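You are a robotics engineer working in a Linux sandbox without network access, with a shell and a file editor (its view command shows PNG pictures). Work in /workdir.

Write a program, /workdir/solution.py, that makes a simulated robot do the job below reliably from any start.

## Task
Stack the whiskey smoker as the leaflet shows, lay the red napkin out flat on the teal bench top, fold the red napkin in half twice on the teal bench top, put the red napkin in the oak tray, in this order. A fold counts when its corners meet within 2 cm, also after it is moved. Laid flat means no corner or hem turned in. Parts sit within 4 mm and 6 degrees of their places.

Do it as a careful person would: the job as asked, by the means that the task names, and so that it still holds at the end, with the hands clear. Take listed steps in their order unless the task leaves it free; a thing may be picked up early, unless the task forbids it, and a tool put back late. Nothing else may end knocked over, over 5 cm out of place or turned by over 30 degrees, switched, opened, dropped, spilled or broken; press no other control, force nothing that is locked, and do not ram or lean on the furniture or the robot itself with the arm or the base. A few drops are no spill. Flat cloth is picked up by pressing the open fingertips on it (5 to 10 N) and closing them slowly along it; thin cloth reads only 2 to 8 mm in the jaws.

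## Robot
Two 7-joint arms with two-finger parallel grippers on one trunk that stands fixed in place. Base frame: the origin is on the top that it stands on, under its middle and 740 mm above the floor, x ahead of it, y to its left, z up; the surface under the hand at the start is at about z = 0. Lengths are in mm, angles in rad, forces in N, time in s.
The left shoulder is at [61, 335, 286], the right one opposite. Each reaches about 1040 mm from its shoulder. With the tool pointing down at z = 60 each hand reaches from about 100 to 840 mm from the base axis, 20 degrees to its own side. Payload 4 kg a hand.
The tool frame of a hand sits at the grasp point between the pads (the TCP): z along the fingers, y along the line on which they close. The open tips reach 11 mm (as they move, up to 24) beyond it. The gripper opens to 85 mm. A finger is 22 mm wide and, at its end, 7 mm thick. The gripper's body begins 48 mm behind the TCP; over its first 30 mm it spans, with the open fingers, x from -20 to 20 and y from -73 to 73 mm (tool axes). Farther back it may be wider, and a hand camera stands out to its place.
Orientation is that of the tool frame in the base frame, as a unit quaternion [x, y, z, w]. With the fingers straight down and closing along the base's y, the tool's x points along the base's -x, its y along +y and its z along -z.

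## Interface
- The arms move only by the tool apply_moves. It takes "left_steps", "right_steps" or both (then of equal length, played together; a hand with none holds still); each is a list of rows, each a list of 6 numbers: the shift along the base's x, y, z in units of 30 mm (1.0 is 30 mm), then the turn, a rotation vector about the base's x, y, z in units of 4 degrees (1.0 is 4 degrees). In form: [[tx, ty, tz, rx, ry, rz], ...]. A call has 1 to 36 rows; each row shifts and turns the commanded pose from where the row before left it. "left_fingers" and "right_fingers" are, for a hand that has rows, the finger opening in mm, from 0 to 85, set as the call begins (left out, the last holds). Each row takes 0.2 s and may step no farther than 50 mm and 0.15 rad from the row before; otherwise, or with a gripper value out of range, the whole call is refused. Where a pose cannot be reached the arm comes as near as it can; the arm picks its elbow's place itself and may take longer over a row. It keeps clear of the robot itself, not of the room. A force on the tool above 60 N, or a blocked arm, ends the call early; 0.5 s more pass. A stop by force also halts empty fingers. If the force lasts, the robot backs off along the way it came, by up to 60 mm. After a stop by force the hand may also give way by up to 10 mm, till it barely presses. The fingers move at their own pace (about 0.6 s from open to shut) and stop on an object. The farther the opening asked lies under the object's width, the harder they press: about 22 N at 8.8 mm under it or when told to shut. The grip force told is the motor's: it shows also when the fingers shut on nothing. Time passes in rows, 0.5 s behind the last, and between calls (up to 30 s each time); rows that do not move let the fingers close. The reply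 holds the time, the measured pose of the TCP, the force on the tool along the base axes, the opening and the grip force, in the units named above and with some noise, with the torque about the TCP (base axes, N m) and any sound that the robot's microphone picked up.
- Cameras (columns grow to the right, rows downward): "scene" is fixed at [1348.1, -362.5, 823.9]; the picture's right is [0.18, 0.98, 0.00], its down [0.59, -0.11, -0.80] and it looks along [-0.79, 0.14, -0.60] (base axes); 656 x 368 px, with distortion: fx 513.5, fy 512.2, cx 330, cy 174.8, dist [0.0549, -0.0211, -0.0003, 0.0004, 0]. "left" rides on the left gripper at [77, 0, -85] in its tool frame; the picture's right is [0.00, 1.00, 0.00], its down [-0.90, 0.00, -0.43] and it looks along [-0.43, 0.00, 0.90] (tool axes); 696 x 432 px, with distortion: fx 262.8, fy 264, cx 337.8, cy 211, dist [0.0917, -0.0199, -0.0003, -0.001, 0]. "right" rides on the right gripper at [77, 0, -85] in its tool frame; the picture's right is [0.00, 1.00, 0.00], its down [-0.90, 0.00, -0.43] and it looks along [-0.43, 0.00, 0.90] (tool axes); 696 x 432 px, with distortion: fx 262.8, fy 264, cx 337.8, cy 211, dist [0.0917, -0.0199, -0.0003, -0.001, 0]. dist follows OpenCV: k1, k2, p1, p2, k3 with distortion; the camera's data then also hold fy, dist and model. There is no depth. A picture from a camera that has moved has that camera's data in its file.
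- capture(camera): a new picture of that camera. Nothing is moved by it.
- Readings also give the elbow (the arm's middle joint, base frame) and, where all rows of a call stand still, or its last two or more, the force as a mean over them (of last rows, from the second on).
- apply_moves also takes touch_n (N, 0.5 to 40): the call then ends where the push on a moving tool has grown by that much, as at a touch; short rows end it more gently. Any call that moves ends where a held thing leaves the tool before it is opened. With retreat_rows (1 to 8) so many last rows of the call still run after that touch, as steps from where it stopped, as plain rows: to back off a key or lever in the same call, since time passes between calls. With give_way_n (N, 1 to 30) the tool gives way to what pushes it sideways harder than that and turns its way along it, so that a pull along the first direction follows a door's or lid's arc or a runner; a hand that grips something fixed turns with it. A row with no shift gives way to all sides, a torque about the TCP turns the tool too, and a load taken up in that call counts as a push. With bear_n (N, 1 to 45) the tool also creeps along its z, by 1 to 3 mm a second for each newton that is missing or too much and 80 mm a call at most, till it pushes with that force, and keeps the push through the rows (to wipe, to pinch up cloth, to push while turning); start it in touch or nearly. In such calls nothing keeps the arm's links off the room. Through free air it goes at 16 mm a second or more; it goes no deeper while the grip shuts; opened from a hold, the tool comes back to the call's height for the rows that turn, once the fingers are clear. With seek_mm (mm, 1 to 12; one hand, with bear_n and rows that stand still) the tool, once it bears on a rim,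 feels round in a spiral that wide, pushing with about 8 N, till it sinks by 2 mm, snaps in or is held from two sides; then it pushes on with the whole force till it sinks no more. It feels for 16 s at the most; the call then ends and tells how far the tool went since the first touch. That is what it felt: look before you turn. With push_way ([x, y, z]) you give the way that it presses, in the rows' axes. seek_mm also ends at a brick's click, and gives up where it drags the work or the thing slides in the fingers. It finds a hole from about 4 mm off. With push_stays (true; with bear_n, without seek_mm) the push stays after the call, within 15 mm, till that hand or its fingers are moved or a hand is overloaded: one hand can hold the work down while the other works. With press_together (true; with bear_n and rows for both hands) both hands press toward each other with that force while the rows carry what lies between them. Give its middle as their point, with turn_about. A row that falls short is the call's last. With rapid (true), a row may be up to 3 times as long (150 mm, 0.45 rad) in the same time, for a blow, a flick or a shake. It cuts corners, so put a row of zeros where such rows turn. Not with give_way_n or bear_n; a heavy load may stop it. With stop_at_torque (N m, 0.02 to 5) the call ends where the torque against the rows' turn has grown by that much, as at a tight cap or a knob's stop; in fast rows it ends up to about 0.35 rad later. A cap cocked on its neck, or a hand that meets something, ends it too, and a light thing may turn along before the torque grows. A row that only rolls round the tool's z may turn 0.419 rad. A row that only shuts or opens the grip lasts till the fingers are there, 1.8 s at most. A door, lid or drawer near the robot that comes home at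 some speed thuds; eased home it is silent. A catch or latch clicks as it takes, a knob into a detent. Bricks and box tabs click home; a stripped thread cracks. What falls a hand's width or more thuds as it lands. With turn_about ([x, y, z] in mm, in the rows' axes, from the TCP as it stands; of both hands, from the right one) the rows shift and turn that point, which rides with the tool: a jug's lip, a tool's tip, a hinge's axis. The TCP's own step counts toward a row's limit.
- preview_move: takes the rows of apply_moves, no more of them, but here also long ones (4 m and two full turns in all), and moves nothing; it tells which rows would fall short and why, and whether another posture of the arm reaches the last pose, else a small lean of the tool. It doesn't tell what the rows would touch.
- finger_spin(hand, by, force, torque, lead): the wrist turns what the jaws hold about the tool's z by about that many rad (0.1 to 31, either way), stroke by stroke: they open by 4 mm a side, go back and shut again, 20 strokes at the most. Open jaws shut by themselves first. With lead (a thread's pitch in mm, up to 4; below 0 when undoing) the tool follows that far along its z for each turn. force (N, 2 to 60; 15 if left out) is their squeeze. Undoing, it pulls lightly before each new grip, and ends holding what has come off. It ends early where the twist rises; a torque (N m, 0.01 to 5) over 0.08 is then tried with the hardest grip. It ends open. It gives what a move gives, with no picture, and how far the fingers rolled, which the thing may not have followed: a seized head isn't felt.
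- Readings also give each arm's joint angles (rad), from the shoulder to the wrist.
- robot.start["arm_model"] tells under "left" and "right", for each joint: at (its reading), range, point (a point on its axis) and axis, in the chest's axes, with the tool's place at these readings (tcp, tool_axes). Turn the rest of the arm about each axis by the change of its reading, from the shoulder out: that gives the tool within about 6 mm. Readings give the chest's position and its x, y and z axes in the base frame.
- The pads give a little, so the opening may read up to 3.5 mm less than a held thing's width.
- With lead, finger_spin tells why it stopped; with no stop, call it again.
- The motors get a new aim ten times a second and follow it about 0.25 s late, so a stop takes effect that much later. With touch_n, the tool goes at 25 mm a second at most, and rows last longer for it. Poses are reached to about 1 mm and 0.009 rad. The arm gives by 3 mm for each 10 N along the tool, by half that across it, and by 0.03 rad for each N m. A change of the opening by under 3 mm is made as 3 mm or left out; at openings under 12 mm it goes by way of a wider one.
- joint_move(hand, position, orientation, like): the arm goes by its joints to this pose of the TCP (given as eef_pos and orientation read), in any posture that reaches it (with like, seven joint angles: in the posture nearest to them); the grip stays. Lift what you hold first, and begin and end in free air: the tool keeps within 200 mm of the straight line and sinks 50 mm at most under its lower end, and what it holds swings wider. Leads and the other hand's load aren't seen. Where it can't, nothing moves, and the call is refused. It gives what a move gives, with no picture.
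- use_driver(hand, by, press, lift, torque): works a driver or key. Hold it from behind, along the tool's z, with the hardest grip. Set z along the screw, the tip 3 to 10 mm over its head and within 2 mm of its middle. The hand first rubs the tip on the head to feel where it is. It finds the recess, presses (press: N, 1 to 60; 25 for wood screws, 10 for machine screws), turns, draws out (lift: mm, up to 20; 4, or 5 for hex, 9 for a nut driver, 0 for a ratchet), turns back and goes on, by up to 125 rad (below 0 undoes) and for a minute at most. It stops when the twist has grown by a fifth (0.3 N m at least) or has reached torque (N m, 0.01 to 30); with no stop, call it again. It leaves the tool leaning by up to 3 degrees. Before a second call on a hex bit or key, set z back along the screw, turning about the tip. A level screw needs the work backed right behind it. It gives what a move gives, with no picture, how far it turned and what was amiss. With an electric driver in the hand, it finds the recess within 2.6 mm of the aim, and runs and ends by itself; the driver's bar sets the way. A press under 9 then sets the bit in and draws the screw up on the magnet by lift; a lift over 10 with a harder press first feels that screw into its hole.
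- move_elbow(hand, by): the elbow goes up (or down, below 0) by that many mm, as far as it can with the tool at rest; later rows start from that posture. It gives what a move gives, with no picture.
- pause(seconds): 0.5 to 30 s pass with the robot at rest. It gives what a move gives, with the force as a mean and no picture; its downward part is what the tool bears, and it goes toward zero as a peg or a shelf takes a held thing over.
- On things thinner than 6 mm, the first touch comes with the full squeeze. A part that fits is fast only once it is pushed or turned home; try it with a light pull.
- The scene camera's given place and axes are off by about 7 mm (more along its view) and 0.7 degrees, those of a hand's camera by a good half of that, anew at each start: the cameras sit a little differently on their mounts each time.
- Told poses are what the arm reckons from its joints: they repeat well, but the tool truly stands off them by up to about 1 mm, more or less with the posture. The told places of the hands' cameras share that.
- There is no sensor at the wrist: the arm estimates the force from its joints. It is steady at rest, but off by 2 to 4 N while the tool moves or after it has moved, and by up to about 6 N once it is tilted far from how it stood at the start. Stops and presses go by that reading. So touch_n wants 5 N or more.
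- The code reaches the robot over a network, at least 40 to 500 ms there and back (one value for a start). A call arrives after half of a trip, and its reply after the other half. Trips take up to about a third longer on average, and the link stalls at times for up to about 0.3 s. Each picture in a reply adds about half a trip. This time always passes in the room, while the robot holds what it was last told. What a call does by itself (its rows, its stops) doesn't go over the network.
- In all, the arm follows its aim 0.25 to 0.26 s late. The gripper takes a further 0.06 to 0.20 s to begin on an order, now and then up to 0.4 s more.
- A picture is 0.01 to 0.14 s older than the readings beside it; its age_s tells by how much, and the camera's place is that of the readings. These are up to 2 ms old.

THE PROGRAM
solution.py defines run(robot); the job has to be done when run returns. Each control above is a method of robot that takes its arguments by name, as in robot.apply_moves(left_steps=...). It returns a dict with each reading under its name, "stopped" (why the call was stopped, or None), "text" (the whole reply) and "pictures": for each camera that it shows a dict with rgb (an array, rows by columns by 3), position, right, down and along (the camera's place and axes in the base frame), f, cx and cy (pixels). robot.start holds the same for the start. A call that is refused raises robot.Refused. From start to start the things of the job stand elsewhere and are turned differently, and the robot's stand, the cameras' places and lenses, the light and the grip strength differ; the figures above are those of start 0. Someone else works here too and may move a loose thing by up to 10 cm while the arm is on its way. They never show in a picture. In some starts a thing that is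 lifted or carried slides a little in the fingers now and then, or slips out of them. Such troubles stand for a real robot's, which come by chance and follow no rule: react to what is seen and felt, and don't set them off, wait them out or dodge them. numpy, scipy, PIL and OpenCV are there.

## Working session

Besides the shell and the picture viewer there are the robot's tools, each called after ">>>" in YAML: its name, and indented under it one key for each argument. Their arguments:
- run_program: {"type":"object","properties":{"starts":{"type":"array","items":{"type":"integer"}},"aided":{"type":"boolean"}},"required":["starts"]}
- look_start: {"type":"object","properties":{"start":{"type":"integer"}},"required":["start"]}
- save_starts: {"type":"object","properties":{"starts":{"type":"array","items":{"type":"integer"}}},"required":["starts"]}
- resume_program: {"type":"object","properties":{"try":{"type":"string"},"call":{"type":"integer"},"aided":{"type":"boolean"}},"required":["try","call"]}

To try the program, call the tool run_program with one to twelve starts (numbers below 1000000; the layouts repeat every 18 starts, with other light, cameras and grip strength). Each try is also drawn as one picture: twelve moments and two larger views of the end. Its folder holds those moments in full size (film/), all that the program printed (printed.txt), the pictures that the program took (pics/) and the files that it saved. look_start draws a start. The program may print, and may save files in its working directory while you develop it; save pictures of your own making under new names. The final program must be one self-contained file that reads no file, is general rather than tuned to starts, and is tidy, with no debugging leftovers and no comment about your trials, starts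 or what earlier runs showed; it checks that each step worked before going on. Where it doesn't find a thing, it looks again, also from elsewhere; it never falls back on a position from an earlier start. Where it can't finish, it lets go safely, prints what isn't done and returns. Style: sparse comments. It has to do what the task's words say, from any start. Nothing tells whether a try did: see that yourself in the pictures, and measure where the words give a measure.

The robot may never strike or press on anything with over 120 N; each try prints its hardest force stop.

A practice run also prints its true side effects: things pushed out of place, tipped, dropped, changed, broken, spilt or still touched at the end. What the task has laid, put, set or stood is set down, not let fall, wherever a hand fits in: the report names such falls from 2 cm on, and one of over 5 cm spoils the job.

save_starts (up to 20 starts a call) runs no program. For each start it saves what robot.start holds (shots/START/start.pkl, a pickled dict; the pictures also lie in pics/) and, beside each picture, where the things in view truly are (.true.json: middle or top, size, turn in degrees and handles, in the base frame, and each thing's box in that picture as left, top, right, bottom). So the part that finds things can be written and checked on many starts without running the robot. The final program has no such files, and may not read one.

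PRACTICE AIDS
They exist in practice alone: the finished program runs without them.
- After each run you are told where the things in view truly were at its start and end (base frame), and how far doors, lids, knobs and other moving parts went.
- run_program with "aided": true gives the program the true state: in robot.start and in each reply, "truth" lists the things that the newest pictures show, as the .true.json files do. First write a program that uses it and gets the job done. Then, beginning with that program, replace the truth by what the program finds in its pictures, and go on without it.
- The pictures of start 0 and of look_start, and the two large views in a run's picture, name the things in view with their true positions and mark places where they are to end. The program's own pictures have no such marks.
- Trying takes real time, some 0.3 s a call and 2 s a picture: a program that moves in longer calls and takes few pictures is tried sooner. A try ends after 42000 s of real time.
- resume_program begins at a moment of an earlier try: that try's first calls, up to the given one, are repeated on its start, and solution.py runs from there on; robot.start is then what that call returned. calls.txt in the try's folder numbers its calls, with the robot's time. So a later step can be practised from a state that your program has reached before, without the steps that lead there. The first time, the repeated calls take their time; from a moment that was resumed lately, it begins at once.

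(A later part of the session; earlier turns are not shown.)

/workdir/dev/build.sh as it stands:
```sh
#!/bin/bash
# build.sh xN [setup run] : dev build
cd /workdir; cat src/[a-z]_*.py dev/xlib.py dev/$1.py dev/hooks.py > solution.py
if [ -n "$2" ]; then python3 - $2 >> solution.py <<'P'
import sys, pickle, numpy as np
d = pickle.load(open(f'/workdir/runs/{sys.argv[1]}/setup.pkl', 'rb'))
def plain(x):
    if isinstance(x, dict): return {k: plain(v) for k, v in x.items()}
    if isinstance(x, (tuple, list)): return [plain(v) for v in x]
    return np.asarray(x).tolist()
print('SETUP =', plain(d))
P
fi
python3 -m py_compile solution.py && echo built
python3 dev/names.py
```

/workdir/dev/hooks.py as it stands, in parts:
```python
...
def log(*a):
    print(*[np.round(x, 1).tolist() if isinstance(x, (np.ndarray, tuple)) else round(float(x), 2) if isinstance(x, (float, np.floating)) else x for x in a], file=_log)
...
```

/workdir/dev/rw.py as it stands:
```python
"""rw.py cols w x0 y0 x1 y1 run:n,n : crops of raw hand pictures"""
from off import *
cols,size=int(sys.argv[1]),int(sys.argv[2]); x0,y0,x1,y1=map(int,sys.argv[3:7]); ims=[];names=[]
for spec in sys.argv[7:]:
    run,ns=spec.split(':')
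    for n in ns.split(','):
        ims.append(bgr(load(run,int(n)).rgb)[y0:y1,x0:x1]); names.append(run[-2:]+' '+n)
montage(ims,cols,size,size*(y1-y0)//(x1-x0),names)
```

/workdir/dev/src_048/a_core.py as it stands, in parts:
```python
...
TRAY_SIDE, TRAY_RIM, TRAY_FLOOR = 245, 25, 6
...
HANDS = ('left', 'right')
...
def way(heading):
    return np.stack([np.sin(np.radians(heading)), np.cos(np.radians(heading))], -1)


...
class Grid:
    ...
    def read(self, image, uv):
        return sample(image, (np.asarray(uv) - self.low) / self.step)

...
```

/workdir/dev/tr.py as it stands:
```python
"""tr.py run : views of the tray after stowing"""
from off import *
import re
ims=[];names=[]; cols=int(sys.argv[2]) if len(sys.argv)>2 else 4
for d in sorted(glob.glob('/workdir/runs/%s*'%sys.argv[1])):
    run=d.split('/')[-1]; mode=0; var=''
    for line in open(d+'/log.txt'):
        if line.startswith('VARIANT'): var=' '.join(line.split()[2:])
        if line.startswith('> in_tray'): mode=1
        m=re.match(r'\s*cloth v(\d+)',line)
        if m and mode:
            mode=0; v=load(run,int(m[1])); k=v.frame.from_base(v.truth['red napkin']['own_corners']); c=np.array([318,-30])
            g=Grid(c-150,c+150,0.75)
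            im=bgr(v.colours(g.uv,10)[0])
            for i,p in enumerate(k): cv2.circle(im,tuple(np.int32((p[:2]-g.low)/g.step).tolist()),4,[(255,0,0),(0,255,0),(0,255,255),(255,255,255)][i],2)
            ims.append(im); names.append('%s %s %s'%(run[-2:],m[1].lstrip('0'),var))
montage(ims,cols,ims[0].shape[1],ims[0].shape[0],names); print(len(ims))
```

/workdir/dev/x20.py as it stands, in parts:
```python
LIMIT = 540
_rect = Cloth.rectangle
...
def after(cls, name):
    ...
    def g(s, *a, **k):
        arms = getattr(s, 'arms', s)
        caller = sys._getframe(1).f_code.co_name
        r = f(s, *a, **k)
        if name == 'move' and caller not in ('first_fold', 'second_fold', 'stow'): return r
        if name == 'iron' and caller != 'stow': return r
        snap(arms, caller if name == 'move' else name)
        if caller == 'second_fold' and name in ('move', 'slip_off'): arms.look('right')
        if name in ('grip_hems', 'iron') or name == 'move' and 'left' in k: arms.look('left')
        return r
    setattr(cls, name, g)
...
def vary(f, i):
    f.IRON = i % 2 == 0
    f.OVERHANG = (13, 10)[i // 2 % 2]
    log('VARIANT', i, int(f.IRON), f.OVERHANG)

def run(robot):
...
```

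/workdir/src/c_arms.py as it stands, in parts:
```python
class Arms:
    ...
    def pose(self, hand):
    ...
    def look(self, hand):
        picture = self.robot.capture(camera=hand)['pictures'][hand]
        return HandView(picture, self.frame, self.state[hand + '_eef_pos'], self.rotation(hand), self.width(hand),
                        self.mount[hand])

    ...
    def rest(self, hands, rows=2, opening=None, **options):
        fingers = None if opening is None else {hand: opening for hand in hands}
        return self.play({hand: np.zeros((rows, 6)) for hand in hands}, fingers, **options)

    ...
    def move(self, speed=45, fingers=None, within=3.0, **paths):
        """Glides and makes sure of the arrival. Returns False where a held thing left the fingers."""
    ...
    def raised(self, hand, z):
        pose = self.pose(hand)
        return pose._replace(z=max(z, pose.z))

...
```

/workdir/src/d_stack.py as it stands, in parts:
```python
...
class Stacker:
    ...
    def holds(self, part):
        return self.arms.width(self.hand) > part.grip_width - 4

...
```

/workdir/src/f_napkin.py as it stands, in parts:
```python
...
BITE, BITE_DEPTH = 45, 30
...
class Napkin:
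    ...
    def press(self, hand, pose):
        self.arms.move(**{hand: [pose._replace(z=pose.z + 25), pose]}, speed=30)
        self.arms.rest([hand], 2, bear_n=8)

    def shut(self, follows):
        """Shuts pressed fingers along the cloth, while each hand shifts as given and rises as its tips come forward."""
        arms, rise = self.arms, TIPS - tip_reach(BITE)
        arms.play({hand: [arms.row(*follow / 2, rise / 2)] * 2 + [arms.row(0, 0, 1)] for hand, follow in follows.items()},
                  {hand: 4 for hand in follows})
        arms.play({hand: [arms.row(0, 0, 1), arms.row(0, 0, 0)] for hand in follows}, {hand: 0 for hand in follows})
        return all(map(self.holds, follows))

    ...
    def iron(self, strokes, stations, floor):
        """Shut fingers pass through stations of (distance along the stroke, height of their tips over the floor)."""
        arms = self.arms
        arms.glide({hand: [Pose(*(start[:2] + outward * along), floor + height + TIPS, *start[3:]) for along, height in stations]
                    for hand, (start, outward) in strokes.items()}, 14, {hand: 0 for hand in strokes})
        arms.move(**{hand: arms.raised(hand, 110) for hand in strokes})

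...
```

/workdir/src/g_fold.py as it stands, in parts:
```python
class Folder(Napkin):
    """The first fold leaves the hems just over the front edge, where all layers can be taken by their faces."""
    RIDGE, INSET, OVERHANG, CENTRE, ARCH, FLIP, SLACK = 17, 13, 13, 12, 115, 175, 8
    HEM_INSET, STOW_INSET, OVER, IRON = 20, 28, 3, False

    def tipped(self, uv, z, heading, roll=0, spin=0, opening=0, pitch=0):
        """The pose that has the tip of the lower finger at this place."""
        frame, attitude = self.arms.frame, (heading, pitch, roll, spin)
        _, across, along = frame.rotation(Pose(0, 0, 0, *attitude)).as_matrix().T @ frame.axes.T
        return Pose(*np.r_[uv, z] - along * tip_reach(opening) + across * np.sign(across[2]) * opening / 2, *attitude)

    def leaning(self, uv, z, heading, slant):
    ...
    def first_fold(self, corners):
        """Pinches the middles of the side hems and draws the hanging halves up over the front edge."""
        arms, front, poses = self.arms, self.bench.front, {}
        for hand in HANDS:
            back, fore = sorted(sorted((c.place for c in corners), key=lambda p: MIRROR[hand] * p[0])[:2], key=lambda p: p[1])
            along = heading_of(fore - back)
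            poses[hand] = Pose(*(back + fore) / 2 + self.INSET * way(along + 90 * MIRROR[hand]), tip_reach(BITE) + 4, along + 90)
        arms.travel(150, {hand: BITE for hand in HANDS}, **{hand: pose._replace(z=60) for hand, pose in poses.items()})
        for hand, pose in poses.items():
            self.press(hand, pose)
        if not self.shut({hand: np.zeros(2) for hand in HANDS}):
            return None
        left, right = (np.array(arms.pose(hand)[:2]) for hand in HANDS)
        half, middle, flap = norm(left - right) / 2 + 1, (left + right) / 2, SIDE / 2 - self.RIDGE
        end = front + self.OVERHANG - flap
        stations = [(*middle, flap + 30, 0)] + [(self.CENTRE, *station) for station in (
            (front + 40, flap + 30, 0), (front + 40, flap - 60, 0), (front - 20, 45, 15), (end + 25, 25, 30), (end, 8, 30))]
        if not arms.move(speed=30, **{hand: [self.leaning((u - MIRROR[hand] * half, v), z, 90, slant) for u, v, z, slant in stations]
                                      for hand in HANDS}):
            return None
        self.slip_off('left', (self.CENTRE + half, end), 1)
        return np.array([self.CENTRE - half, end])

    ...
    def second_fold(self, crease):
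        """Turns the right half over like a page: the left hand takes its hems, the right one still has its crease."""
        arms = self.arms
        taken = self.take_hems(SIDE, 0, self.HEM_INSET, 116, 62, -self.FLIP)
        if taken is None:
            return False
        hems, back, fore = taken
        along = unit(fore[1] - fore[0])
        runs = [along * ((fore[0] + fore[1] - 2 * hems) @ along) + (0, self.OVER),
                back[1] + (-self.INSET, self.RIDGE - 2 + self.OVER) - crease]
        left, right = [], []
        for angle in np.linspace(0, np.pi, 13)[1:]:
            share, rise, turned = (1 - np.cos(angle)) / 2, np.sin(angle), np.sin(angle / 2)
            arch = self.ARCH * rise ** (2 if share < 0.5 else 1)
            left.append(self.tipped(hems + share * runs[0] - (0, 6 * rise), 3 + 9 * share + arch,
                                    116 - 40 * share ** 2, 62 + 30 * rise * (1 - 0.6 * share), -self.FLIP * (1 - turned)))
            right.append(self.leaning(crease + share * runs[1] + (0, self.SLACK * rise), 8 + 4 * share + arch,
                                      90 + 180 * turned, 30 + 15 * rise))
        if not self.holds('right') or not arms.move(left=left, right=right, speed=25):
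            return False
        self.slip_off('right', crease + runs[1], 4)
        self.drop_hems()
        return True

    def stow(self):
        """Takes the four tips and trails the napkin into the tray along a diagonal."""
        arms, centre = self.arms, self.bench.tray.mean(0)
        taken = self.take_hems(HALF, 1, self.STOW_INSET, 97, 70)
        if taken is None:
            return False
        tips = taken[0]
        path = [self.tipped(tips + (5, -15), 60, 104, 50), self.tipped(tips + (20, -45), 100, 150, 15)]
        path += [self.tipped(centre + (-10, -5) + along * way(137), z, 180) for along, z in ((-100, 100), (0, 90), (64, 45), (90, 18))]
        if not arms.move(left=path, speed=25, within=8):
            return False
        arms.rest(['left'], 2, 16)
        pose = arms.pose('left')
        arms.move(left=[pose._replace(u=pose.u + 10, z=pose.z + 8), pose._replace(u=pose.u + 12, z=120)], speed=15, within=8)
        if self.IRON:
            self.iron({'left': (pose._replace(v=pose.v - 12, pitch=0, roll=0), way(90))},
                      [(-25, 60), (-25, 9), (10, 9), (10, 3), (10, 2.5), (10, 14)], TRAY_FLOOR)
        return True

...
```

```bash
cd /workdir/runs && grep -A45 '#63 t112' 050_start71/log.txt | cut -c1-130 | head -40; cd ../dev; python3 rw.py 2 696 0 0 696 432 050_start71:18,20,21,23; python3 - <<'P'
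import glob,re,numpy as np
rows=[]
for d in glob.glob('/workdir/runs/0[45][0-9]_start*/log.txt'):
    L=open(d).read().split('\n')
    for i,l in enumerate(L):
        m=re.match(r" #\d+ t\d+ ([lr])\(\S+ \S+ (\S+) .* Fz(\S+) \{'bear_n': 8\}",l)
        if m:
            for k in L[i+1:i+7]:
                g=re.findall(m[1]+r'\([^)]*\) w(\S+) g(\d+)',k)
                if g and 'bear' not in k and float(g[0][0])<14 and int(g[0][1])>15 and (float(g[0][0])<0.7 or int(g[0][1])>22): rows.append((float(m[2]),float(m[3]),float(g[0][0]))); break
r=np.array(rows); print(len(r))
for lo,hi in ((-9,2),(2,4),(4,6),(6,8),(8,10),(10,30)):
    s=r[(r[:,1]>lo)&(r[:,1]<=hi)]; print(lo,hi,len(s),'miss',(s[:,2]<0.7).sum(),'z',np.round(np.median(s[:,0]),1) if len(s) else '')
print(r[r[:,2]<0.7].tolist())
P
```

```text
 #63 t112 r(-307.5 -11.1 40.7 h201 p-0 r0 s0) w64.0 g0 Fz2 {'touch_n': 9} 
 #64 t113 r(-307.7 -10.7 40.4 h201 p0 r0 s0) w64.0 g0 Fz1  
 #65 t115 r(-307.6 -10.8 40.6 h201 p0 r0 s0) w58.0 g36 Fz2  
 #66 t116 r(-307.6 -10.8 40.5 h201 p0 r0 s0) w64.4 g0 Fz1  
 #67 t118 r(-308.2 -11.1 100.8 h201 p0 r-0 s0) w64.4 g0 Fz1  
  look right v021 sight
> search
 #69 t122 r(-301.6 -18.1 300.3 h141 p8 r0 s0) w85.2 g0 Fz2  
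  look right v022 search
 #71 t126 r(-301.4 -18.5 379.2 h51 p8 r-0 s0) w85.2 g0 Fz2  
  look right v023 search
 #73 t132 r(-301.4 -17.8 378.8 h231 p8 r0 s0) w85.2 g0 Fz1  
  look right v024 search
> search_stack
 #75 t137 r(-328.6 87.7 238.9 h95 p-0 r0 s0) w85.2 g0 Fz2  
  look right v025 search_stack
 #77 t141 r(-327.0 86.3 238.8 h195 p0 r0 s0) w85.2 g0 Fz1  
  look right v026 search_stack
< search_stack False
Traceback (most recent call last):
  File "solution.py", line 1588, in run
    _run(Counting(robot))
    ~~~~^^^^^^^^^^^^^^^^^
  File "solution.py", line 1497, in run
    Stacker(arms, bench).run(); save_setup(arms, bench); log('STACKED call', _count[0])
    ~~~~~~~~~~~~~~~~~~~~~~~~^^
  File "solution.py", line 877, in run
    self.add(part)
    ~~~~~~~~^^^^^^
  File "solution.py", line 1573, in g
    r = f(s, *a, **k)
  File "solution.py", line 851, in add
    held, offset = self.pick(part)
                   ~~~~~~~~~^^^^^^
  File "solution.py", line 1573, in g
    r = f(s, *a, **k)
  File "solution.py", line 771, in pick
    self.search(part)
    ~~~~~~~~~~~^^^^^^
  File "solution.py", line 1573, in g
850
-9 2 77 miss 13 z 23.3
2 4 169 miss 15 z 23.1
4 6 328 miss 29 z 22.9
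6 8 232 miss 16 z 22.9
8 10 41 miss 2 z 23.1
10 30 3 miss 0 z 23.3
[[23.3, 4.0, 0.0], [23.1, 5.0, 0.0], [23.6, 7.0, 0.0], [24.4, 8.0, 0.0], [25.1, 2.0, 0.0], [24.6, 8.0, 0.0], [24.6, 4.0, 0.0], [24.2, 5.0, 0.0], [25.6, 6.0, 0.0], [23.6, 5.0, 0.0], [23.0, 7.0, 0.0], [23.5, 5.0, 0.0], [23.0, 6.0, 0.0], [22.7, 6.0, 0.0], [22.8, 6.0, 0.0], [23.2, 5.0, 0.0], [23.3, 6.0, 0.0], [23.7, 6.0, 0.0], [23.7, 5.0, 0.0], [22.9, 6.0, 0.0], [22.9, 7.0, 0.4], [23.2, 8.0, 0.0], [23.1, 3.0, 0.0], [22.5, 7.0, 0.0], [32.4, 6.0, 0.0], [23.1, 8.0, 0.0], [23.7, 8.0, 0.0], [23.2, 5.0, 0.0], [23.1, 6.0, 0.0], [22.9, 5.0, 0.0], [30.2, 1.0, 0.0], [23.3, 9.0, 0.0], [22.9, 8.0, 0.0], [22.9, 7.0, 0.0], [24.7, 4.0, 0.0], [24.7, 7.0, 0.0], [24.8, 10.0, 0.0], [23.3, 7.0, 0.0], [23.1, 3.0, 0.0], [23.2, 1.0, 0.0], [24.6, 2.0, 0.0], [31.4, 0.0, 0.0], [31.0, 2.0, 0.3], [30.8, 2.0, 0.0], [23.4, 4.0, 0.0], [23.0, 8.0, 0.0], [23.5, 2.0, 0.0], [22.5, 5.0, 0.0], [22.9, 4.0, 0.0], [23.2, 5.0, 0.0], [23.3, 6.0, 0.0], [23.8, 3.0, 0.0], [24.5, 7.0, 0.0], [24.5, 6.0, 0.0], [25.1, 6.0, 0.0], [23.6, 7.0, 0.0], [23.2, 2.0, 0.0], [23.4, 5.0, 0.0], [22.5, 6.0, 0.0], [23.9, 3.0, 0.0], [23.4, 2.0, 0.0], [23.5, 3.0, 0.0], [23.0, 4.0, 0.0], [23.8, 4.0, 0.0], [24.4, 5.0, 0.0], [23.2, 6.0, 0.0], [23.4, 5.0, 0.0], [22.8, 6.0, 0.0], [32.3, 2.0, 0.0], [30.4, 2.0, 0.0], [32.0, 1.0, 0.0], [23.3, 3.0, 0.0], [23.5, 4.0, 0.0], [22.5, 4.0, 0.0], [22.8, 6.0, 0.0]]
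```

View /workdir/view/a.png

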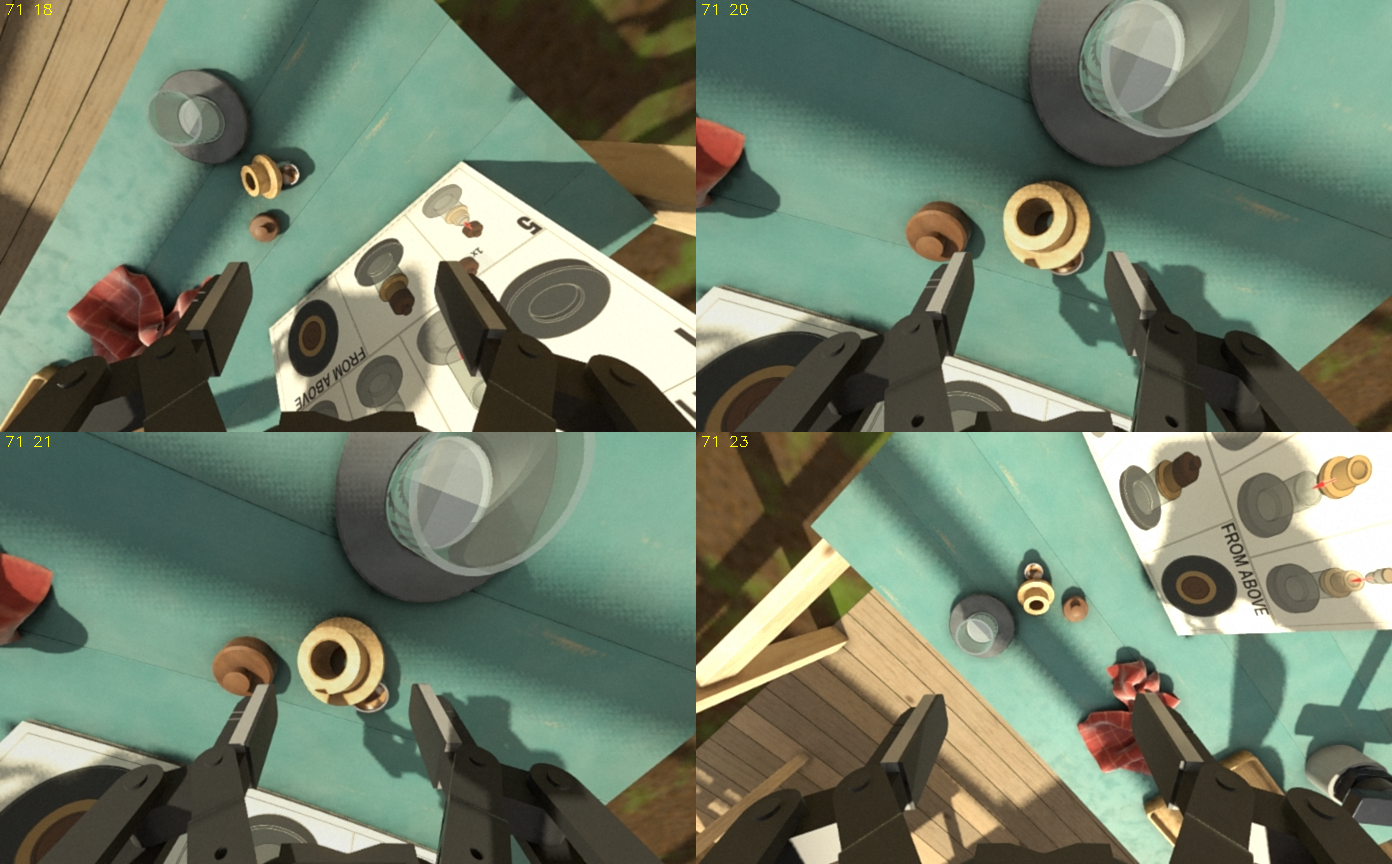

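```bash
cd /workdir && cp -r src dev/src_050 && python3 - <<'P'
def sub(path, old, new):
    s=open(path).read(); assert s.count(old)==1,(path,old,s.count(old)); open(path,'w').write(s.replace(old,new))
f='src/g_fold.py'
sub(f, "arch = self.ARCH * rise ** (2 if share < 0.5 else 1)", "arch = self.ARCH * rise ** 2")
sub(f, """        for hand, pose in poses.items():
            self.press(hand, pose)
        if not self.shut({hand: np.zeros(2) for hand in HANDS}):
            return None
""", """        empty = HANDS
        for _ in range(3):
            for hand in empty:
                self.press(hand, poses[hand])
            if self.shut({hand: np.zeros(2) for hand in empty}):
                break
            empty = [hand for hand in empty if not self.holds(hand)]
            arms.move(**{hand: arms.raised(hand, 50) for hand in empty})
            arms.rest(empty, 1, BITE)
        else:
            return None
""")
sub(f, """        if self.IRON:
            self.iron({'left': (pose._replace(v=pose.v - 12, pitch=0, roll=0), way(90))},
                      [(-25, 60), (-25, 9), (10, 9), (10, 3), (10, 2.5), (10, 14)], TRAY_FLOOR)
""", """        self.iron({'left': (pose._replace(v=pose.v - 12, pitch=0, roll=0), way(90))},
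                  [(-25, 60), (-25, 9), (10, 9), (10, 3), (10, 2.5), (10, 14)], TRAY_FLOOR)
""")
sub(f, "HEM_INSET, STOW_INSET, OVER, IRON = 20, 28, 3, False", "HEM_INSET, STOW_INSET, OVER = 20, 28, 3")
sub('dev/x20.py', """    f.IRON = i % 2 == 0
    f.OVERHANG = (13, 10)[i // 2 % 2]
    log('VARIANT', i, int(f.IRON), f.OVERHANG)
""", """    f.ARCH = (115, 100)[i % 2]
    f.OVERHANG = (8, 10)[i // 2 % 2]
    log('VARIANT', i, f.ARCH, f.OVERHANG)
""")
sub('dev/x20.py', "LIMIT = 540", "LIMIT = 480")
sub('dev/x20.py', "        if caller == 'second_fold' and name in ('move', 'slip_off'): arms.look('right')\n        if name in ('grip_hems', 'iron') or name == 'move' and 'left' in k: arms.look('left')\n", "        if caller == 'second_fold' and name == 'move': arms.look('right')\n        if name == 'grip_hems': arms.look('left')\n")
sub('dev/x20.py', "        if name == 'iron' and caller != 'stow': return r\n", "        if name in ('iron', 'slip_off', 'drop_hems'): return r\n")
P
dev/build.sh x20
```

```text
built
undefined: ['SETUP'] unused: ['os', 'restore', 'time', 'tips', 'truth_corners']
unknown attrs: [] unused defs: ['cost', 'make', 'misses', 'pusher', 'restore', 'shifted', 'tips', 'truth_corners', 'view']
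```

>>> run_program:
  starts: [74,75,76,78,79,80,81,82,83,84,85,86]
  aided: true

```text
start 74: the program ran to its end; ended at 374 s after 198 calls; force stops 0; side effects: none; picture: runs/051_start74/film.png
truly, at the start (base frame, mm): slate coaster middle [586.0, -248.0, 9.0], turned 144.0 degrees; tasting glass middle [740.0, -219.0, 33.0], turned 102.0 degrees; smoker chimney middle [705.0, -340.0, 18.0], turned 163.0 degrees; chip basket middle [564.0, -416.0, 12.0], turned 151.0 degrees; smoker lid middle [467.0, -295.0, 16.0], turned 140.0 degrees; red napkin middle [398.0, -69.0, 21.0], its own corners [[453.0, -134.0, 1.0], [340.0, -124.0, 1.0], [337.0, 47.0, 1.0], [497.0, -27.0, 1.0]], 31% lying open; teal bench top top [318.0, -177.0, 0.0], turned 135.0 degrees; leaflet middle [442.0, -504.0, 133.0], turned 134.0 degrees
truly, at the end (base frame, mm): slate coaster middle [601.0, -326.0, 9.0], turned 143.0 degrees; tasting glass middle [600.0, -325.0, 44.0], turned 99.0 degrees; smoker chimney middle [600.0, -325.0, 87.0], turned 165.0 degrees; smoker lid middle [599.0, -325.0, 121.0], turned 105.0 degrees; red napkin middle [171.0, 145.0, 9.0], its own corners [[60.0, 138.0, 14.0], [57.0, 140.0, 7.0], [58.0, 138.0, 8.0], [64.0, 139.0, 12.0]], 26% lying open; teal bench top top [318.0, -177.0, 0.0], turned 135.0 degrees; tray top [173.0, 152.0, 6.0], turned 135.0 degrees; oak tray middle [173.0, 152.0, 13.0], turned 135.0 degrees; leaflet middle [442.0, -504.0, 133.0], turned 134.0 degrees
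1 9

start 75: the program ran to its end; ended at 329 s after 202 calls; force stops 0; side effects: none; picture: runs/051_start75/film.png
truly, at the start (base frame, mm): slate coaster middle [594.0, -215.0, 9.0], turned 125.0 degrees; tasting glass middle [728.0, -304.0, 33.0], turned 160.0 degrees; smoker chimney middle [594.0, -460.0, 18.0], turned 141.0 degrees; chip basket middle [562.0, -324.0, 12.0], turned 134.0 degrees; smoker lid middle [469.0, -297.0, 16.0], turned 124.0 degrees; red napkin middle [398.0, -69.0, 21.0], its own corners [[453.0, -134.0, 1.0], [340.0, -124.0, 1.0], [337.0, 47.0, 1.0], [497.0, -27.0, 1.0]], 31% lying open; teal bench top top [318.0, -177.0, 0.0], turned 135.0 degrees; tray top [173.0, 152.0, 6.0], turned 135.0 degrees; leaflet middle [454.0, -549.0, 133.0], turned 138.0 degrees
truly, at the end (base frame, mm): slate coaster middle [668.0, -265.0, 9.0], turned 124.0 degrees; tasting glass middle [668.0, -265.0, 44.0], turned 170.0 degrees; smoker chimney middle [669.0, -265.0, 87.0], turned 164.0 degrees; smoker lid middle [669.0, -264.0, 121.0], turned 125.0 degrees; red napkin middle [160.0, 155.0, 11.0], its own corners [[51.0, 150.0, 10.0], [49.0, 148.0, 7.0], [49.0, 149.0, 7.0], [49.0, 151.0, 9.0]], 24% lying open; teal bench top top [318.0, -177.0, 0.0], turned 135.0 degrees; tray top [173.0, 152.0, 6.0], turned 135.0 degrees; oak tray middle [173.0, 152.0, 13.0], turned 135.0 degrees; leaflet middle [454.0, -549.0, 133.0], turned 138.0 degrees
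1 4

start 76: the program ran to its end; ended at 386 s after 198 calls; force stops 0; side effects: none; picture: runs/051_start76/film.png
truly, at the start (base frame, mm): slate coaster middle [608.0, -103.0, 9.0], turned 152.0 degrees; tasting glass middle [677.0, -320.0, 33.0], turned 103.0 degrees; smoker chimney middle [632.0, -406.0, 18.0], turned 133.0 degrees; chip basket middle [544.0, -330.0, 12.0], turned 156.0 degrees; smoker lid middle [520.0, -261.0, 16.0], turned 128.0 degrees; red napkin middle [398.0, -69.0, 21.0], its own corners [[453.0, -134.0, 1.0], [340.0, -124.0, 1.0], [337.0, 47.0, 1.0], [497.0, -27.0, 1.0]], 31% lying open; teal bench top top [318.0, -177.0, 0.0], turned 135.0 degrees; tray top [173.0, 152.0, 6.0], turned 135.0 degrees; leaflet middle [463.0, -500.0, 133.0], turned 138.0 degrees; oak tray middle [173.0, 152.0, 13.0], turned 135.0 degrees
truly, at the end (base frame, mm): slate coaster middle [719.0, -213.0, 9.0], turned 150.0 degrees; tasting glass middle [718.0, -212.0, 44.0], turned 123.0 degrees; smoker chimney middle [719.0, -213.0, 87.0], turned 149.0 degrees; smoker lid middle [718.0, -213.0, 121.0], turned 129.0 degrees; red napkin middle [167.0, 142.0, 9.0], its own corners [[59.0, 138.0, 13.0], [53.0, 135.0, 7.0], [55.0, 134.0, 8.0], [62.0, 138.0, 12.0]], 26% lying open; teal bench top top [318.0, -177.0, 0.0], turned 135.0 degrees; tray top [173.0, 152.0, 6.0], turned 135.0 degrees; oak tray middle [173.0, 152.0, 13.0], turned 135.0 degrees; leaflet middle [463.0, -500.0, 133.0], turned 138.0 degrees
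1 11

start 78: the program ran to its end; ended at 371 s after 226 calls; force stops 0; side effects: none; picture: runs/051_start78/film.png
truly, at the start (base frame, mm): slate coaster middle [628.0, -165.0, 9.0], turned 156.0 degrees; tasting glass middle [683.0, -300.0, 33.0], turned 114.0 degrees; smoker chimney middle [544.0, -460.0, 18.0], turned 120.0 degrees; chip basket middle [558.0, -264.0, 12.0], turned 144.0 degrees; smoker lid middle [464.0, -252.0, 16.0], turned 141.0 degrees; red napkin middle [398.0, -69.0, 21.0], its own corners [[453.0, -134.0, 1.0], [340.0, -124.0, 1.0], [337.0, 47.0, 1.0], [497.0, -27.0, 1.0]], 31% lying open; teal bench top top [318.0, -177.0, 0.0], turned 135.0 degrees; leaflet middle [375.0, -519.0, 133.0], turned 133.0 degrees
truly, at the end (base frame, mm): slate coaster middle [702.0, -234.0, 9.0], turned 157.0 degrees; tasting glass middle [702.0, -234.0, 44.0], turned 128.0 degrees; smoker chimney middle [702.0, -234.0, 87.0], turned 144.0 degrees; smoker lid middle [703.0, -233.0, 121.0], turned 138.0 degrees; red napkin middle [163.0, 144.0, 9.0], its own corners [[55.0, 134.0, 14.0], [50.0, 144.0, 7.0], [51.0, 136.0, 10.0], [57.0, 140.0, 13.0]], 26% lying open; teal bench top top [318.0, -177.0, 0.0], turned 135.0 degrees; tray top [173.0, 152.0, 6.0], turned 135.0 degrees; oak tray middle [173.0, 152.0, 13.0], turned 135.0 degrees; leaflet middle [375.0, -519.0, 133.0], turned 133.0 degrees
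1 13

start 79: the program ran to its end; ended at 359 s after 201 calls; force stops 0; side effects: none; picture: runs/051_start79/film.png
truly, at the start (base frame, mm): slate coaster middle [639.0, -242.0, 9.0], turned 113.0 degrees; tasting glass middle [731.0, -381.0, 33.0], turned 100.0 degrees; smoker chimney middle [627.0, -449.0, 18.0], turned 112.0 degrees; chip basket middle [468.0, -405.0, 12.0], turned 164.0 degrees; smoker lid middle [520.0, -307.0, 16.0], turned 143.0 degrees; red napkin middle [398.0, -69.0, 21.0], its own corners [[453.0, -134.0, 1.0], [340.0, -124.0, 1.0], [337.0, 47.0, 1.0], [497.0, -27.0, 1.0]], 31% lying open; teal bench top top [318.0, -177.0, 0.0], turned 135.0 degrees; leaflet middle [423.0, -569.0, 133.0], turned 132.0 degrees
truly, at the end (base frame, mm): slate coaster middle [664.0, -272.0, 9.0], turned 111.0 degrees; tasting glass middle [664.0, -271.0, 44.0], turned 112.0 degrees; smoker chimney middle [665.0, -271.0, 87.0], turned 130.0 degrees; smoker lid middle [665.0, -271.0, 121.0], turned 175.0 degrees; red napkin middle [166.0, 146.0, 9.0], its own corners [[56.0, 139.0, 10.0], [53.0, 136.0, 7.0], [56.0, 136.0, 8.0], [56.0, 140.0, 9.0]], 25% lying open; teal bench top top [318.0, -177.0, 0.0], turned 135.0 degrees; tray top [173.0, 152.0, 6.0], turned 135.0 degrees; oak tray middle [173.0, 152.0, 13.0], turned 135.0 degrees; leaflet middle [423.0, -569.0, 133.0], turned 132.0 degrees
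1 5

start 80: the program ran to its end; ended at 371 s after 199 calls; force stops 0; side effects: none; picture: runs/051_start80/film.png
truly, at the start (base frame, mm): slate coaster middle [615.0, -169.0, 9.0], turned 105.0 degrees; tasting glass middle [660.0, -326.0, 33.0], turned 145.0 degrees; smoker chimney middle [619.0, -434.0, 18.0], turned 102.0 degrees; chip basket middle [572.0, -353.0, 12.0], turned 145.0 degrees; smoker lid middle [507.0, -329.0, 16.0], turned 115.0 degrees; red napkin middle [398.0, -69.0, 21.0], its own corners [[453.0, -134.0, 1.0], [340.0, -124.0, 1.0], [337.0, 47.0, 1.0], [497.0, -27.0, 1.0]], 31% lying open; teal bench top top [318.0, -177.0, 0.0], turned 135.0 degrees; tray top [173.0, 152.0, 6.0], turned 135.0 degrees; leaflet middle [452.0, -515.0, 133.0], turned 131.0 degrees
truly, at the end (base frame, mm): slate coaster middle [693.0, -244.0, 9.0], turned 102.0 degrees; tasting glass middle [693.0, -243.0, 44.0], turned 159.0 degrees; smoker chimney middle [692.0, -244.0, 87.0], turned 120.0 degrees; smoker lid middle [692.0, -244.0, 121.0], turned 119.0 degrees; red napkin middle [161.0, 143.0, 9.0], its own corners [[50.0, 137.0, 12.0], [52.0, 132.0, 7.0], [52.0, 130.0, 9.0], [51.0, 141.0, 12.0]], 26% lying open; teal bench top top [318.0, -177.0, 0.0], turned 135.0 degrees; tray top [173.0, 152.0, 6.0], turned 135.0 degrees; oak tray middle [173.0, 152.0, 13.0], turned 135.0 degrees; leaflet middle [452.0, -515.0, 133.0], turned 131.0 degrees
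1 11

start 81: the program ran to its end; ended at 410 s after 199 calls; force stops 0; side effects: none; picture: runs/051_start81/film.png
truly, at the start (base frame, mm): slate coaster middle [608.0, -182.0, 9.0], turned 149.0 degrees; tasting glass middle [710.0, -270.0, 33.0], turned 125.0 degrees; smoker chimney middle [676.0, -435.0, 18.0], turned 150.0 degrees; chip basket middle [588.0, -384.0, 12.0], turned 102.0 degrees; smoker lid middle [518.0, -325.0, 16.0], turned 137.0 degrees; red napkin middle [398.0, -69.0, 21.0], its own corners [[453.0, -134.0, 1.0], [340.0, -124.0, 1.0], [337.0, 47.0, 1.0], [497.0, -27.0, 1.0]], 31% lying open; teal bench top top [318.0, -177.0, 0.0], turned 135.0 degrees; tray top [173.0, 152.0, 6.0], turned 135.0 degrees; leaflet middle [444.0, -537.0, 133.0], turned 119.0 degrees
truly, at the end (base frame, mm): slate coaster middle [682.0, -256.0, 9.0], turned 150.0 degrees; tasting glass middle [681.0, -256.0, 44.0], turned 135.0 degrees; smoker chimney middle [682.0, -257.0, 87.0], turned 167.0 degrees; smoker lid middle [681.0, -257.0, 121.0], turned 143.0 degrees; red napkin middle [167.0, 142.0, 9.0], its own corners [[60.0, 137.0, 12.0], [54.0, 138.0, 7.0], [56.0, 133.0, 9.0], [63.0, 140.0, 11.0]], 26% lying open; teal bench top top [318.0, -177.0, 0.0], turned 135.0 degrees; tray top [173.0, 152.0, 6.0], turned 135.0 degrees; oak tray middle [173.0, 152.0, 13.0], turned 135.0 degrees; leaflet middle [444.0, -537.0, 133.0], turned 119.0 degrees
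1 10

start 82: the program ran to its end; ended at 345 s after 180 calls; force stops 0; side effects: none; picture: runs/051_start82/film.png
truly, at the start (base frame, mm): slate coaster middle [613.0, -176.0, 9.0], turned 108.0 degrees; tasting glass middle [786.0, -241.0, 33.0], turned 147.0 degrees; smoker chimney middle [659.0, -411.0, 18.0], turned 167.0 degrees; chip basket middle [532.0, -369.0, 12.0], turned 110.0 degrees; smoker lid middle [495.0, -277.0, 16.0], turned 148.0 degrees; red napkin middle [398.0, -69.0, 21.0], its own corners [[453.0, -134.0, 1.0], [340.0, -124.0, 1.0], [337.0, 47.0, 1.0], [497.0, -27.0, 1.0]], 31% lying open; teal bench top top [318.0, -177.0, 0.0], turned 135.0 degrees; tray top [173.0, 152.0, 6.0], turned 135.0 degrees; leaflet middle [440.0, -507.0, 133.0], turned 127.0 degrees
truly, at the end (base frame, mm): slate coaster middle [688.0, -250.0, 9.0], turned 105.0 degrees; tasting glass middle [688.0, -249.0, 44.0], turned 156.0 degrees; smoker chimney middle [688.0, -249.0, 87.0], turned -178.0 degrees; smoker lid middle [688.0, -249.0, 121.0], turned 148.0 degrees; red napkin middle [335.0, -160.0, 11.0], its own corners [[331.0, -192.0, 1.0], [290.0, -125.0, 1.0], [323.0, -50.0, 7.0], [492.0, -153.0, 1.0]], 33% lying open; teal bench top top [318.0, -177.0, 0.0], turned 135.0 degrees; tray top [173.0, 152.0, 6.0], turned 135.0 degrees; leaflet middle [440.0, -507.0, 133.0], turned 127.0 degrees; oak tray middle [173.0, 152.0, 13.0], turned 135.0 degrees
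dev time limit

start 83: the program ran to its end; ended at 443 s after 254 calls; force stops 0; side effects: none; picture: runs/051_start83/film.png
truly, at the start (base frame, mm): slate coaster middle [629.0, -223.0, 9.0], turned 116.0 degrees; tasting glass middle [745.0, -310.0, 33.0], turned 147.0 degrees; smoker chimney middle [664.0, -400.0, 18.0], turned 123.0 degrees; chip basket middle [547.0, -320.0, 12.0], turned 129.0 degrees; smoker lid middle [460.0, -311.0, 16.0], turned 138.0 degrees; red napkin middle [398.0, -69.0, 21.0], its own corners [[453.0, -134.0, 1.0], [340.0, -124.0, 1.0], [337.0, 47.0, 1.0], [497.0, -27.0, 1.0]], 31% lying open; teal bench top top [318.0, -177.0, 0.0], turned 135.0 degrees; leaflet middle [439.0, -551.0, 133.0], turned 140.0 degrees
truly, at the end (base frame, mm): slate coaster middle [681.0, -257.0, 9.0], turned 113.0 degrees; tasting glass middle [680.0, -256.0, 44.0], turned 152.0 degrees; smoker chimney middle [681.0, -256.0, 87.0], turned 137.0 degrees; smoker lid middle [682.0, -256.0, 121.0], turned 141.0 degrees; red napkin middle [164.0, 141.0, 9.0], its own corners [[53.0, 140.0, 12.0], [53.0, 142.0, 7.0], [54.0, 138.0, 7.0], [56.0, 140.0, 9.0]], 24% lying open; teal bench top top [318.0, -177.0, 0.0], turned 135.0 degrees; tray top [173.0, 152.0, 6.0], turned 135.0 degrees; oak tray middle [173.0, 152.0, 13.0], turned 135.0 degrees; leaflet middle [439.0, -551.0, 133.0], turned 140.0 degrees
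1 5

start 84: the program ran to its end; ended at 338 s after 196 calls; force stops 0; side effects: none; picture: runs/051_start84/film.png
truly, at the start (base frame, mm): slate coaster middle [605.0, -236.0, 9.0], turned 110.0 degrees; tasting glass middle [753.0, -362.0, 33.0], turned 113.0 degrees; smoker chimney middle [635.0, -419.0, 18.0], turned 140.0 degrees; chip basket middle [549.0, -339.0, 12.0], turned 147.0 degrees; smoker lid middle [468.0, -308.0, 16.0], turned 145.0 degrees; red napkin middle [398.0, -69.0, 21.0], its own corners [[453.0, -134.0, 1.0], [340.0, -124.0, 1.0], [337.0, 47.0, 1.0], [497.0, -27.0, 1.0]], 31% lying open; teal bench top top [318.0, -177.0, 0.0], turned 135.0 degrees; tray top [173.0, 152.0, 6.0], turned 135.0 degrees; leaflet middle [406.0, -470.0, 133.0], turned 140.0 degrees; oak tray middle [173.0, 152.0, 13.0], turned 135.0 degrees
truly, at the end (base frame, mm): slate coaster middle [658.0, -279.0, 9.0], turned 108.0 degrees; tasting glass middle [657.0, -278.0, 44.0], turned 122.0 degrees; smoker chimney middle [658.0, -278.0, 87.0], turned 154.0 degrees; smoker lid middle [657.0, -277.0, 121.0], turned 146.0 degrees; red napkin middle [419.0, -78.0, 1.0], its own corners [[411.0, -305.0, 12.0], [211.0, -73.0, 6.0], [428.0, 156.0, 1.0], [641.0, -84.0, 1.0]], 98% lying open; teal bench top top [318.0, -177.0, 0.0], turned 135.0 degrees; tray top [173.0, 152.0, 6.0], turned 135.0 degrees; leaflet middle [406.0, -470.0, 133.0], turned 140.0 degrees; oak tray middle [173.0, 152.0, 13.0], turned 135.0 degrees
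dev time limit

start 85: the program ran to its end; ended at 367 s after 196 calls; force stops 0; side effects: none; picture: runs/051_start85/film.png
truly, at the start (base frame, mm): slate coaster middle [654.0, -209.0, 9.0], turned 117.0 degrees; tasting glass middle [738.0, -324.0, 33.0], turned 132.0 degrees; smoker chimney middle [623.0, -433.0, 18.0], turned 155.0 degrees; chip basket middle [585.0, -316.0, 12.0], turned 120.0 degrees; smoker lid middle [493.0, -397.0, 16.0], turned 163.0 degrees; red napkin middle [398.0, -69.0, 21.0], its own corners [[453.0, -134.0, 1.0], [340.0, -124.0, 1.0], [337.0, 47.0, 1.0], [497.0, -27.0, 1.0]], 31% lying open; teal bench top top [318.0, -177.0, 0.0], turned 135.0 degrees; leaflet middle [433.0, -565.0, 133.0], turned 130.0 degrees
truly, at the end (base frame, mm): slate coaster middle [689.0, -248.0, 9.0], turned 117.0 degrees; tasting glass middle [688.0, -248.0, 44.0], turned 143.0 degrees; smoker chimney middle [689.0, -248.0, 87.0], turned 173.0 degrees; smoker lid middle [690.0, -248.0, 121.0], turned 178.0 degrees; red napkin middle [156.0, 150.0, 9.0], its own corners [[48.0, 153.0, 7.0], [43.0, 149.0, 8.0], [47.0, 156.0, 12.0], [46.0, 153.0, 12.0]], 26% lying open; teal bench top top [318.0, -177.0, 0.0], turned 135.0 degrees; tray top [173.0, 152.0, 6.0], turned 135.0 degrees; oak tray middle [173.0, 152.0, 13.0], turned 135.0 degrees; leaflet middle [433.0, -565.0, 133.0], turned 130.0 degrees
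1 9

start 86: the program ran to its end; ended at 369 s after 201 calls; force stops 0; side effects: none; picture: runs/051_start86/film.png
truly, at the start (base frame, mm): slate coaster middle [576.0, -206.0, 9.0], turned 142.0 degrees; tasting glass middle [658.0, -335.0, 33.0], turned 131.0 degrees; smoker chimney middle [486.0, -413.0, 18.0], turned 116.0 degrees; chip basket middle [397.0, -351.0, 12.0], turned 155.0 degrees; smoker lid middle [453.0, -259.0, 16.0], turned 112.0 degrees; red napkin middle [398.0, -69.0, 21.0], its own corners [[453.0, -134.0, 1.0], [340.0, -124.0, 1.0], [337.0, 47.0, 1.0], [497.0, -27.0, 1.0]], 31% lying open; teal bench top top [318.0, -177.0, 0.0], turned 135.0 degrees; leaflet middle [396.0, -550.0, 133.0], turned 135.0 degrees
truly, at the end (base frame, mm): slate coaster middle [655.0, -284.0, 9.0], turned 142.0 degrees; tasting glass middle [654.0, -283.0, 44.0], turned 148.0 degrees; smoker chimney middle [655.0, -283.0, 87.0], turned 133.0 degrees; smoker lid middle [656.0, -283.0, 121.0], turned 107.0 degrees; red napkin middle [243.0, 132.0, 16.0], its own corners [[63.0, 148.0, 7.0], [380.0, 221.0, 10.0], [378.0, 224.0, 1.0], [69.0, 166.0, 13.0]], 35% lying open; teal bench top top [318.0, -177.0, 0.0], turned 135.0 degrees; tray top [173.0, 152.0, 6.0], turned 135.0 degrees; oak tray middle [173.0, 152.0, 13.0], turned 135.0 degrees; leaflet middle [396.0, -550.0, 133.0], turned 135.0 degrees
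0 dev time limit
```

```bash
cd /workdir/dev && python3 S.py 051 && python3 sq.py 051 2 5 && cp ../view/a.png ../view/b.png && python3 tr.py 051 5;  grep -A80 '^FLAT' ../runs/051_start86/log.txt | cut -c1-170 | grep -v 'look\|NAP' | sed -n '8,60p'
```

```text
051s74 S150 | v25:31 v28:97 v31:99 smooth v32:99 [115 8] F1 !slip#150 F2 v34:51(331) stow v40:27(10) v45:26(8) =True@373 end 373
051s75 S132 | v27:31 v30:98 !slip#124 v33:100 smooth v34:100 [115 10] F1 F2 v36:52(329) stow v42:26(9) v47:24(4) =True@328 end 328
051s76 S159 | v25:31 v28:97 v31:98 smooth v32:98 [100 10] F1 !slip#150 F2 v34:51(330) stow v40:26(12) v45:26(11) =True@384 end 384
051s78 S148 | v28:31 v31:97 v32:97 !slip#143 v35:70 v38:99 [115 8] F1 F2 v40:50(330) stow v46:26(16) v51:26(12) =True@370 end 370
051s79 S145 | v25:31 v28:97 v31:98 smooth v32:98 [115 8] F1 F2 v34:50(332) stow v40:26(11) v45:25(5) =True@358 end 358
051s80 S148 | v25:31 v28:97 v31:98 smooth v32:98 [115 8] F1 F2 v34:52(329) stow v40:27(14) v45:26(11) =True@370 end 370
051s81 S168 | v25:31 v28:98 v31:100 smooth v32:100 [100 10] F1 F2 v34:51(332) stow v40:26(13) v45:26(10) =True@408 end 408
051s82 S166 | v25:31 v28:98 v32:88 !slip#154 v35:21 FAILED dev time limit@345 end 345
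051s83 S142 | v25:31 v28:89 v31:99 v34:97 v38:98 v39:98 smooth v40:98 v41:98 [100 10] F1 F2 v43:52(329) stow v49:26(12) v54:24(5) =True@442 end 442
051s84 S156 | v27:31 !slip#112 v30:30 v33:63 v36:68 FAILED dev time limit@338 end 338
051s85 S150 | v26:31 v29:92 v32:99 [100 10] F1 F2 v34:51(336) stow v40:27(15) v45:26(8) =True@366 end 366
051s86 S152 | v25:31 v28:96 v31:98 smooth v32:98 [115 8] F1 !slip#154 F2 v34:50(334) stow v40:28(22) v45:35(324)x =False@368 | FAILED dev time limit@368 end 368
10
10
 #153 t266 r(-176.8 -9.9 23.1 h90 p-0 r-0 s0) w45.1 g0 Fz1 {'bear_n': 8} 
 #154 t268 l(130.8 -10.7 25.7 h90 p-0 r-0 s0) w4.5 g0 Fz0 r(-176.7 -9.5 26.3 h90 p0 r-0 s0) w4.0 g0 Fz0  in row 3 (right hand): the held thing left the tool; the comma
 #155 t270 l(130.5 -9.9 26.7 h90 p-0 r-0 s0) w1.9 g26 Fz-0 r(-176.7 -9.7 27.5 h90 p0 r-0 s0) w1.9 g27 Fz1  
 #156 t277 l(166.7 36.0 29.4 h90 p0 r-30 s0) w1.9 g27 Fz0 r(-142.4 36.4 29.2 h90 p-0 r-30 s0) w1.9 g27 Fz1  
RES first_fold [[-149, 197, 1], [181, 197, -1], [181, 197, 0], [-147, 196, 2]] top 22.0 max 330 s 33
 #158 t278 l(166.8 36.2 29.6 h90 p0 r-30 s0) w17.9 g0 Fz0  
 #159 t280 l(166.9 5.7 60.1 h90 p0 r-30 s0) w17.9 g0 Fz-1  
 #160 t282 l(166.4 34.8 80.4 h90 p-0 r-0 s0) w17.9 g0 Fz0  
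 #161 t285 l(167.4 40.0 32.9 h90 p-0 r0 s0) w0.0 g22 Fz1  
 #162 t286 l(167.0 39.7 111.1 h90 p0 r0 s0) w0.0 g22 Fz0  
< first_fold [-142.6, 49.0]
> second_fold [-142.6, 49.0]
 #163 t290 l(12.1 104.9 239.0 h180 p-0 r0 s0) w85.1 g0 Fz-0  
  cloth v034 area 0.51 whole 1 (187 36 f2.5) (182 190 f1.6) (-149 196 f1.6) (-154 53 f7.6) (-142 32 f5.5)
box [332, 168, 26] [([182.0, 22.0], 10), ([184.0, 192.0], 5), ([-152.0, 199.0], 6), ([-152.0, 29.0], 10)]
> grip_hems -131.71 116 62 -175
 #165 t297 l(-126.2 245.6 4.0 h117 p0 r62 s-175) w44.0 g0 Fz3  
 #166 t300 l(-126.4 205.5 32.1 h116 p0 r62 s-175) w44.0 g0 Fz3  
 #167 t301 l(-123.1 215.9 16.8 h116 p-0 r62 s-175) w1.9 g27 Fz6  
 #168 t303 l(-123.1 215.9 16.8 h116 p-0 r62 s-175) w1.9 g26 Fz6  
RES grip_hems [[-147, 199, 5], [182, 191, 1], [186, 186, 1], [-142, 199, 6]] top 21.0 max 333 s 35
< grip_hems [-131.7, 197.3]
 #171 t311 l(159.2 213.5 20.1 h75 p-0 r63 s-0) w1.9 g26 Fz4 r(169.7 30.1 33.8 h270 p-0 r30 s0) w1.9 g26 Fz1  
 #172 t312 l(158.5 214.6 23.3 h76 p0 r62 s0) w1.9 g27 Fz3 r(169.7 30.1 34.0 h270 p-0 r30 s0) w1.9 g27 Fz1  
RES second_fold [[181, 194, 10], [184, 192, 1], [188, 187, 2], [172, 196, 12]] top 26.0 max 21 s 37
 #175 t315 r(169.7 32.8 34.3 h270 p-0 r30 s0) w17.9 g0 Fz2  
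 #176 t317 r(169.4 -7.3 62.7 h270 p0 r29 s0) w17.9 g0 Fz2  
 #177 t319 r(169.3 25.9 79.7 h270 p0 r-0 s0) w17.9 g0 Fz1  
 #178 t321 r(169.5 30.9 38.3 h270 p-0 r0 s0) w0.0 g22 Fz1  
 #179 t323 r(169.2 30.6 109.4 h270 p-0 r0 s0) w0.0 g21 Fz1  
> drop_hems
 #180 t324 l(158.7 218.4 28.7 h76 p0 r61 s0) w14.1 g0 Fz2  
 #181 t326 l(148.3 257.6 52.3 h76 p0 r61 s-0) w14.1 g0 Fz3  
 #182 t329 l(148.1 258.3 161.1 h110 p-0 r0 s0) w14.1 g0 Fz0  
< second_fold True
 #183 t334 l(248.9 -29.9 328.7 h90 p-5 r-0 s0) w85.1 g0 Fz0 r(-230.1 -59.7 328.7 h135 p0 r-0 s0) w0.0 g22 Fz0  
> stow
 #185 t338 l(93.2 105.1 240.5 h180 p-0 r0 s0) w85.1 g0 Fz1  
  cloth v040 area 0.27 whole 1 (195 38 f3.7) (195 62 f11.8) (178 203 f2.9) (18 201 f0.4) (21 23 f2.3)
box [168, 168, 26] [([196.0, 29.0], 9), ([187.0, 206.0], 9), ([18.0, 200.0], 1), ([20.0, 28.0], 1)]
> grip_hems 158.88 97 70
 #187 t343 l(160.5 246.7 2.5 h97 p-0 r70 s0) w44.5 g0 Fz4  
 #188 t346 l(160.5 208.3 30.2 h97 p0 r70 s-0) w44.5 g0 Fz2  
 #189 t347 l(161.6 216.1 12.3 h97 p0 r70 s0) w1.9 g27 Fz7  
 #190 t348 l(161.6 216.1 12.3 h97 p0 r70 s0) w1.9 g26 Fz7  
RES grip_hems [[181, 202, 8], [184, 191, 1], [189, 187, 1], [172, 201, 7]] top 19.0 max 22 s 41
< grip_hems [158.9, 193.8]
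 #193 t356 l(369.7 -99.7 41.6 h180 p6 r-8 s0) w1.9 g27 Fz1  
RES stow [[371, -117, 27], [222, 167, 10], [226, 167, 1], [372, -111, 27]] top 43.0 max 322 s 43
 #195 t357 l(369.4 -99.5 41.9 h180 p6 r-8 s0) w16.0 g0 Fz0  
 #196 t359 l(381.0 -99.5 120.4 h180 p6 r-8 s0) w16.0 g0 Fz-0  
RES stow [[391, -110, 24], [223, 166, 10], [226, 167, 1], [401, -93, 20]] top 42.0 max 324 s 44
 #198 t363 l(380.3 -111.8 44.3 h179 p6 r-8 s0) w0.0 g21 Fz-1  
```

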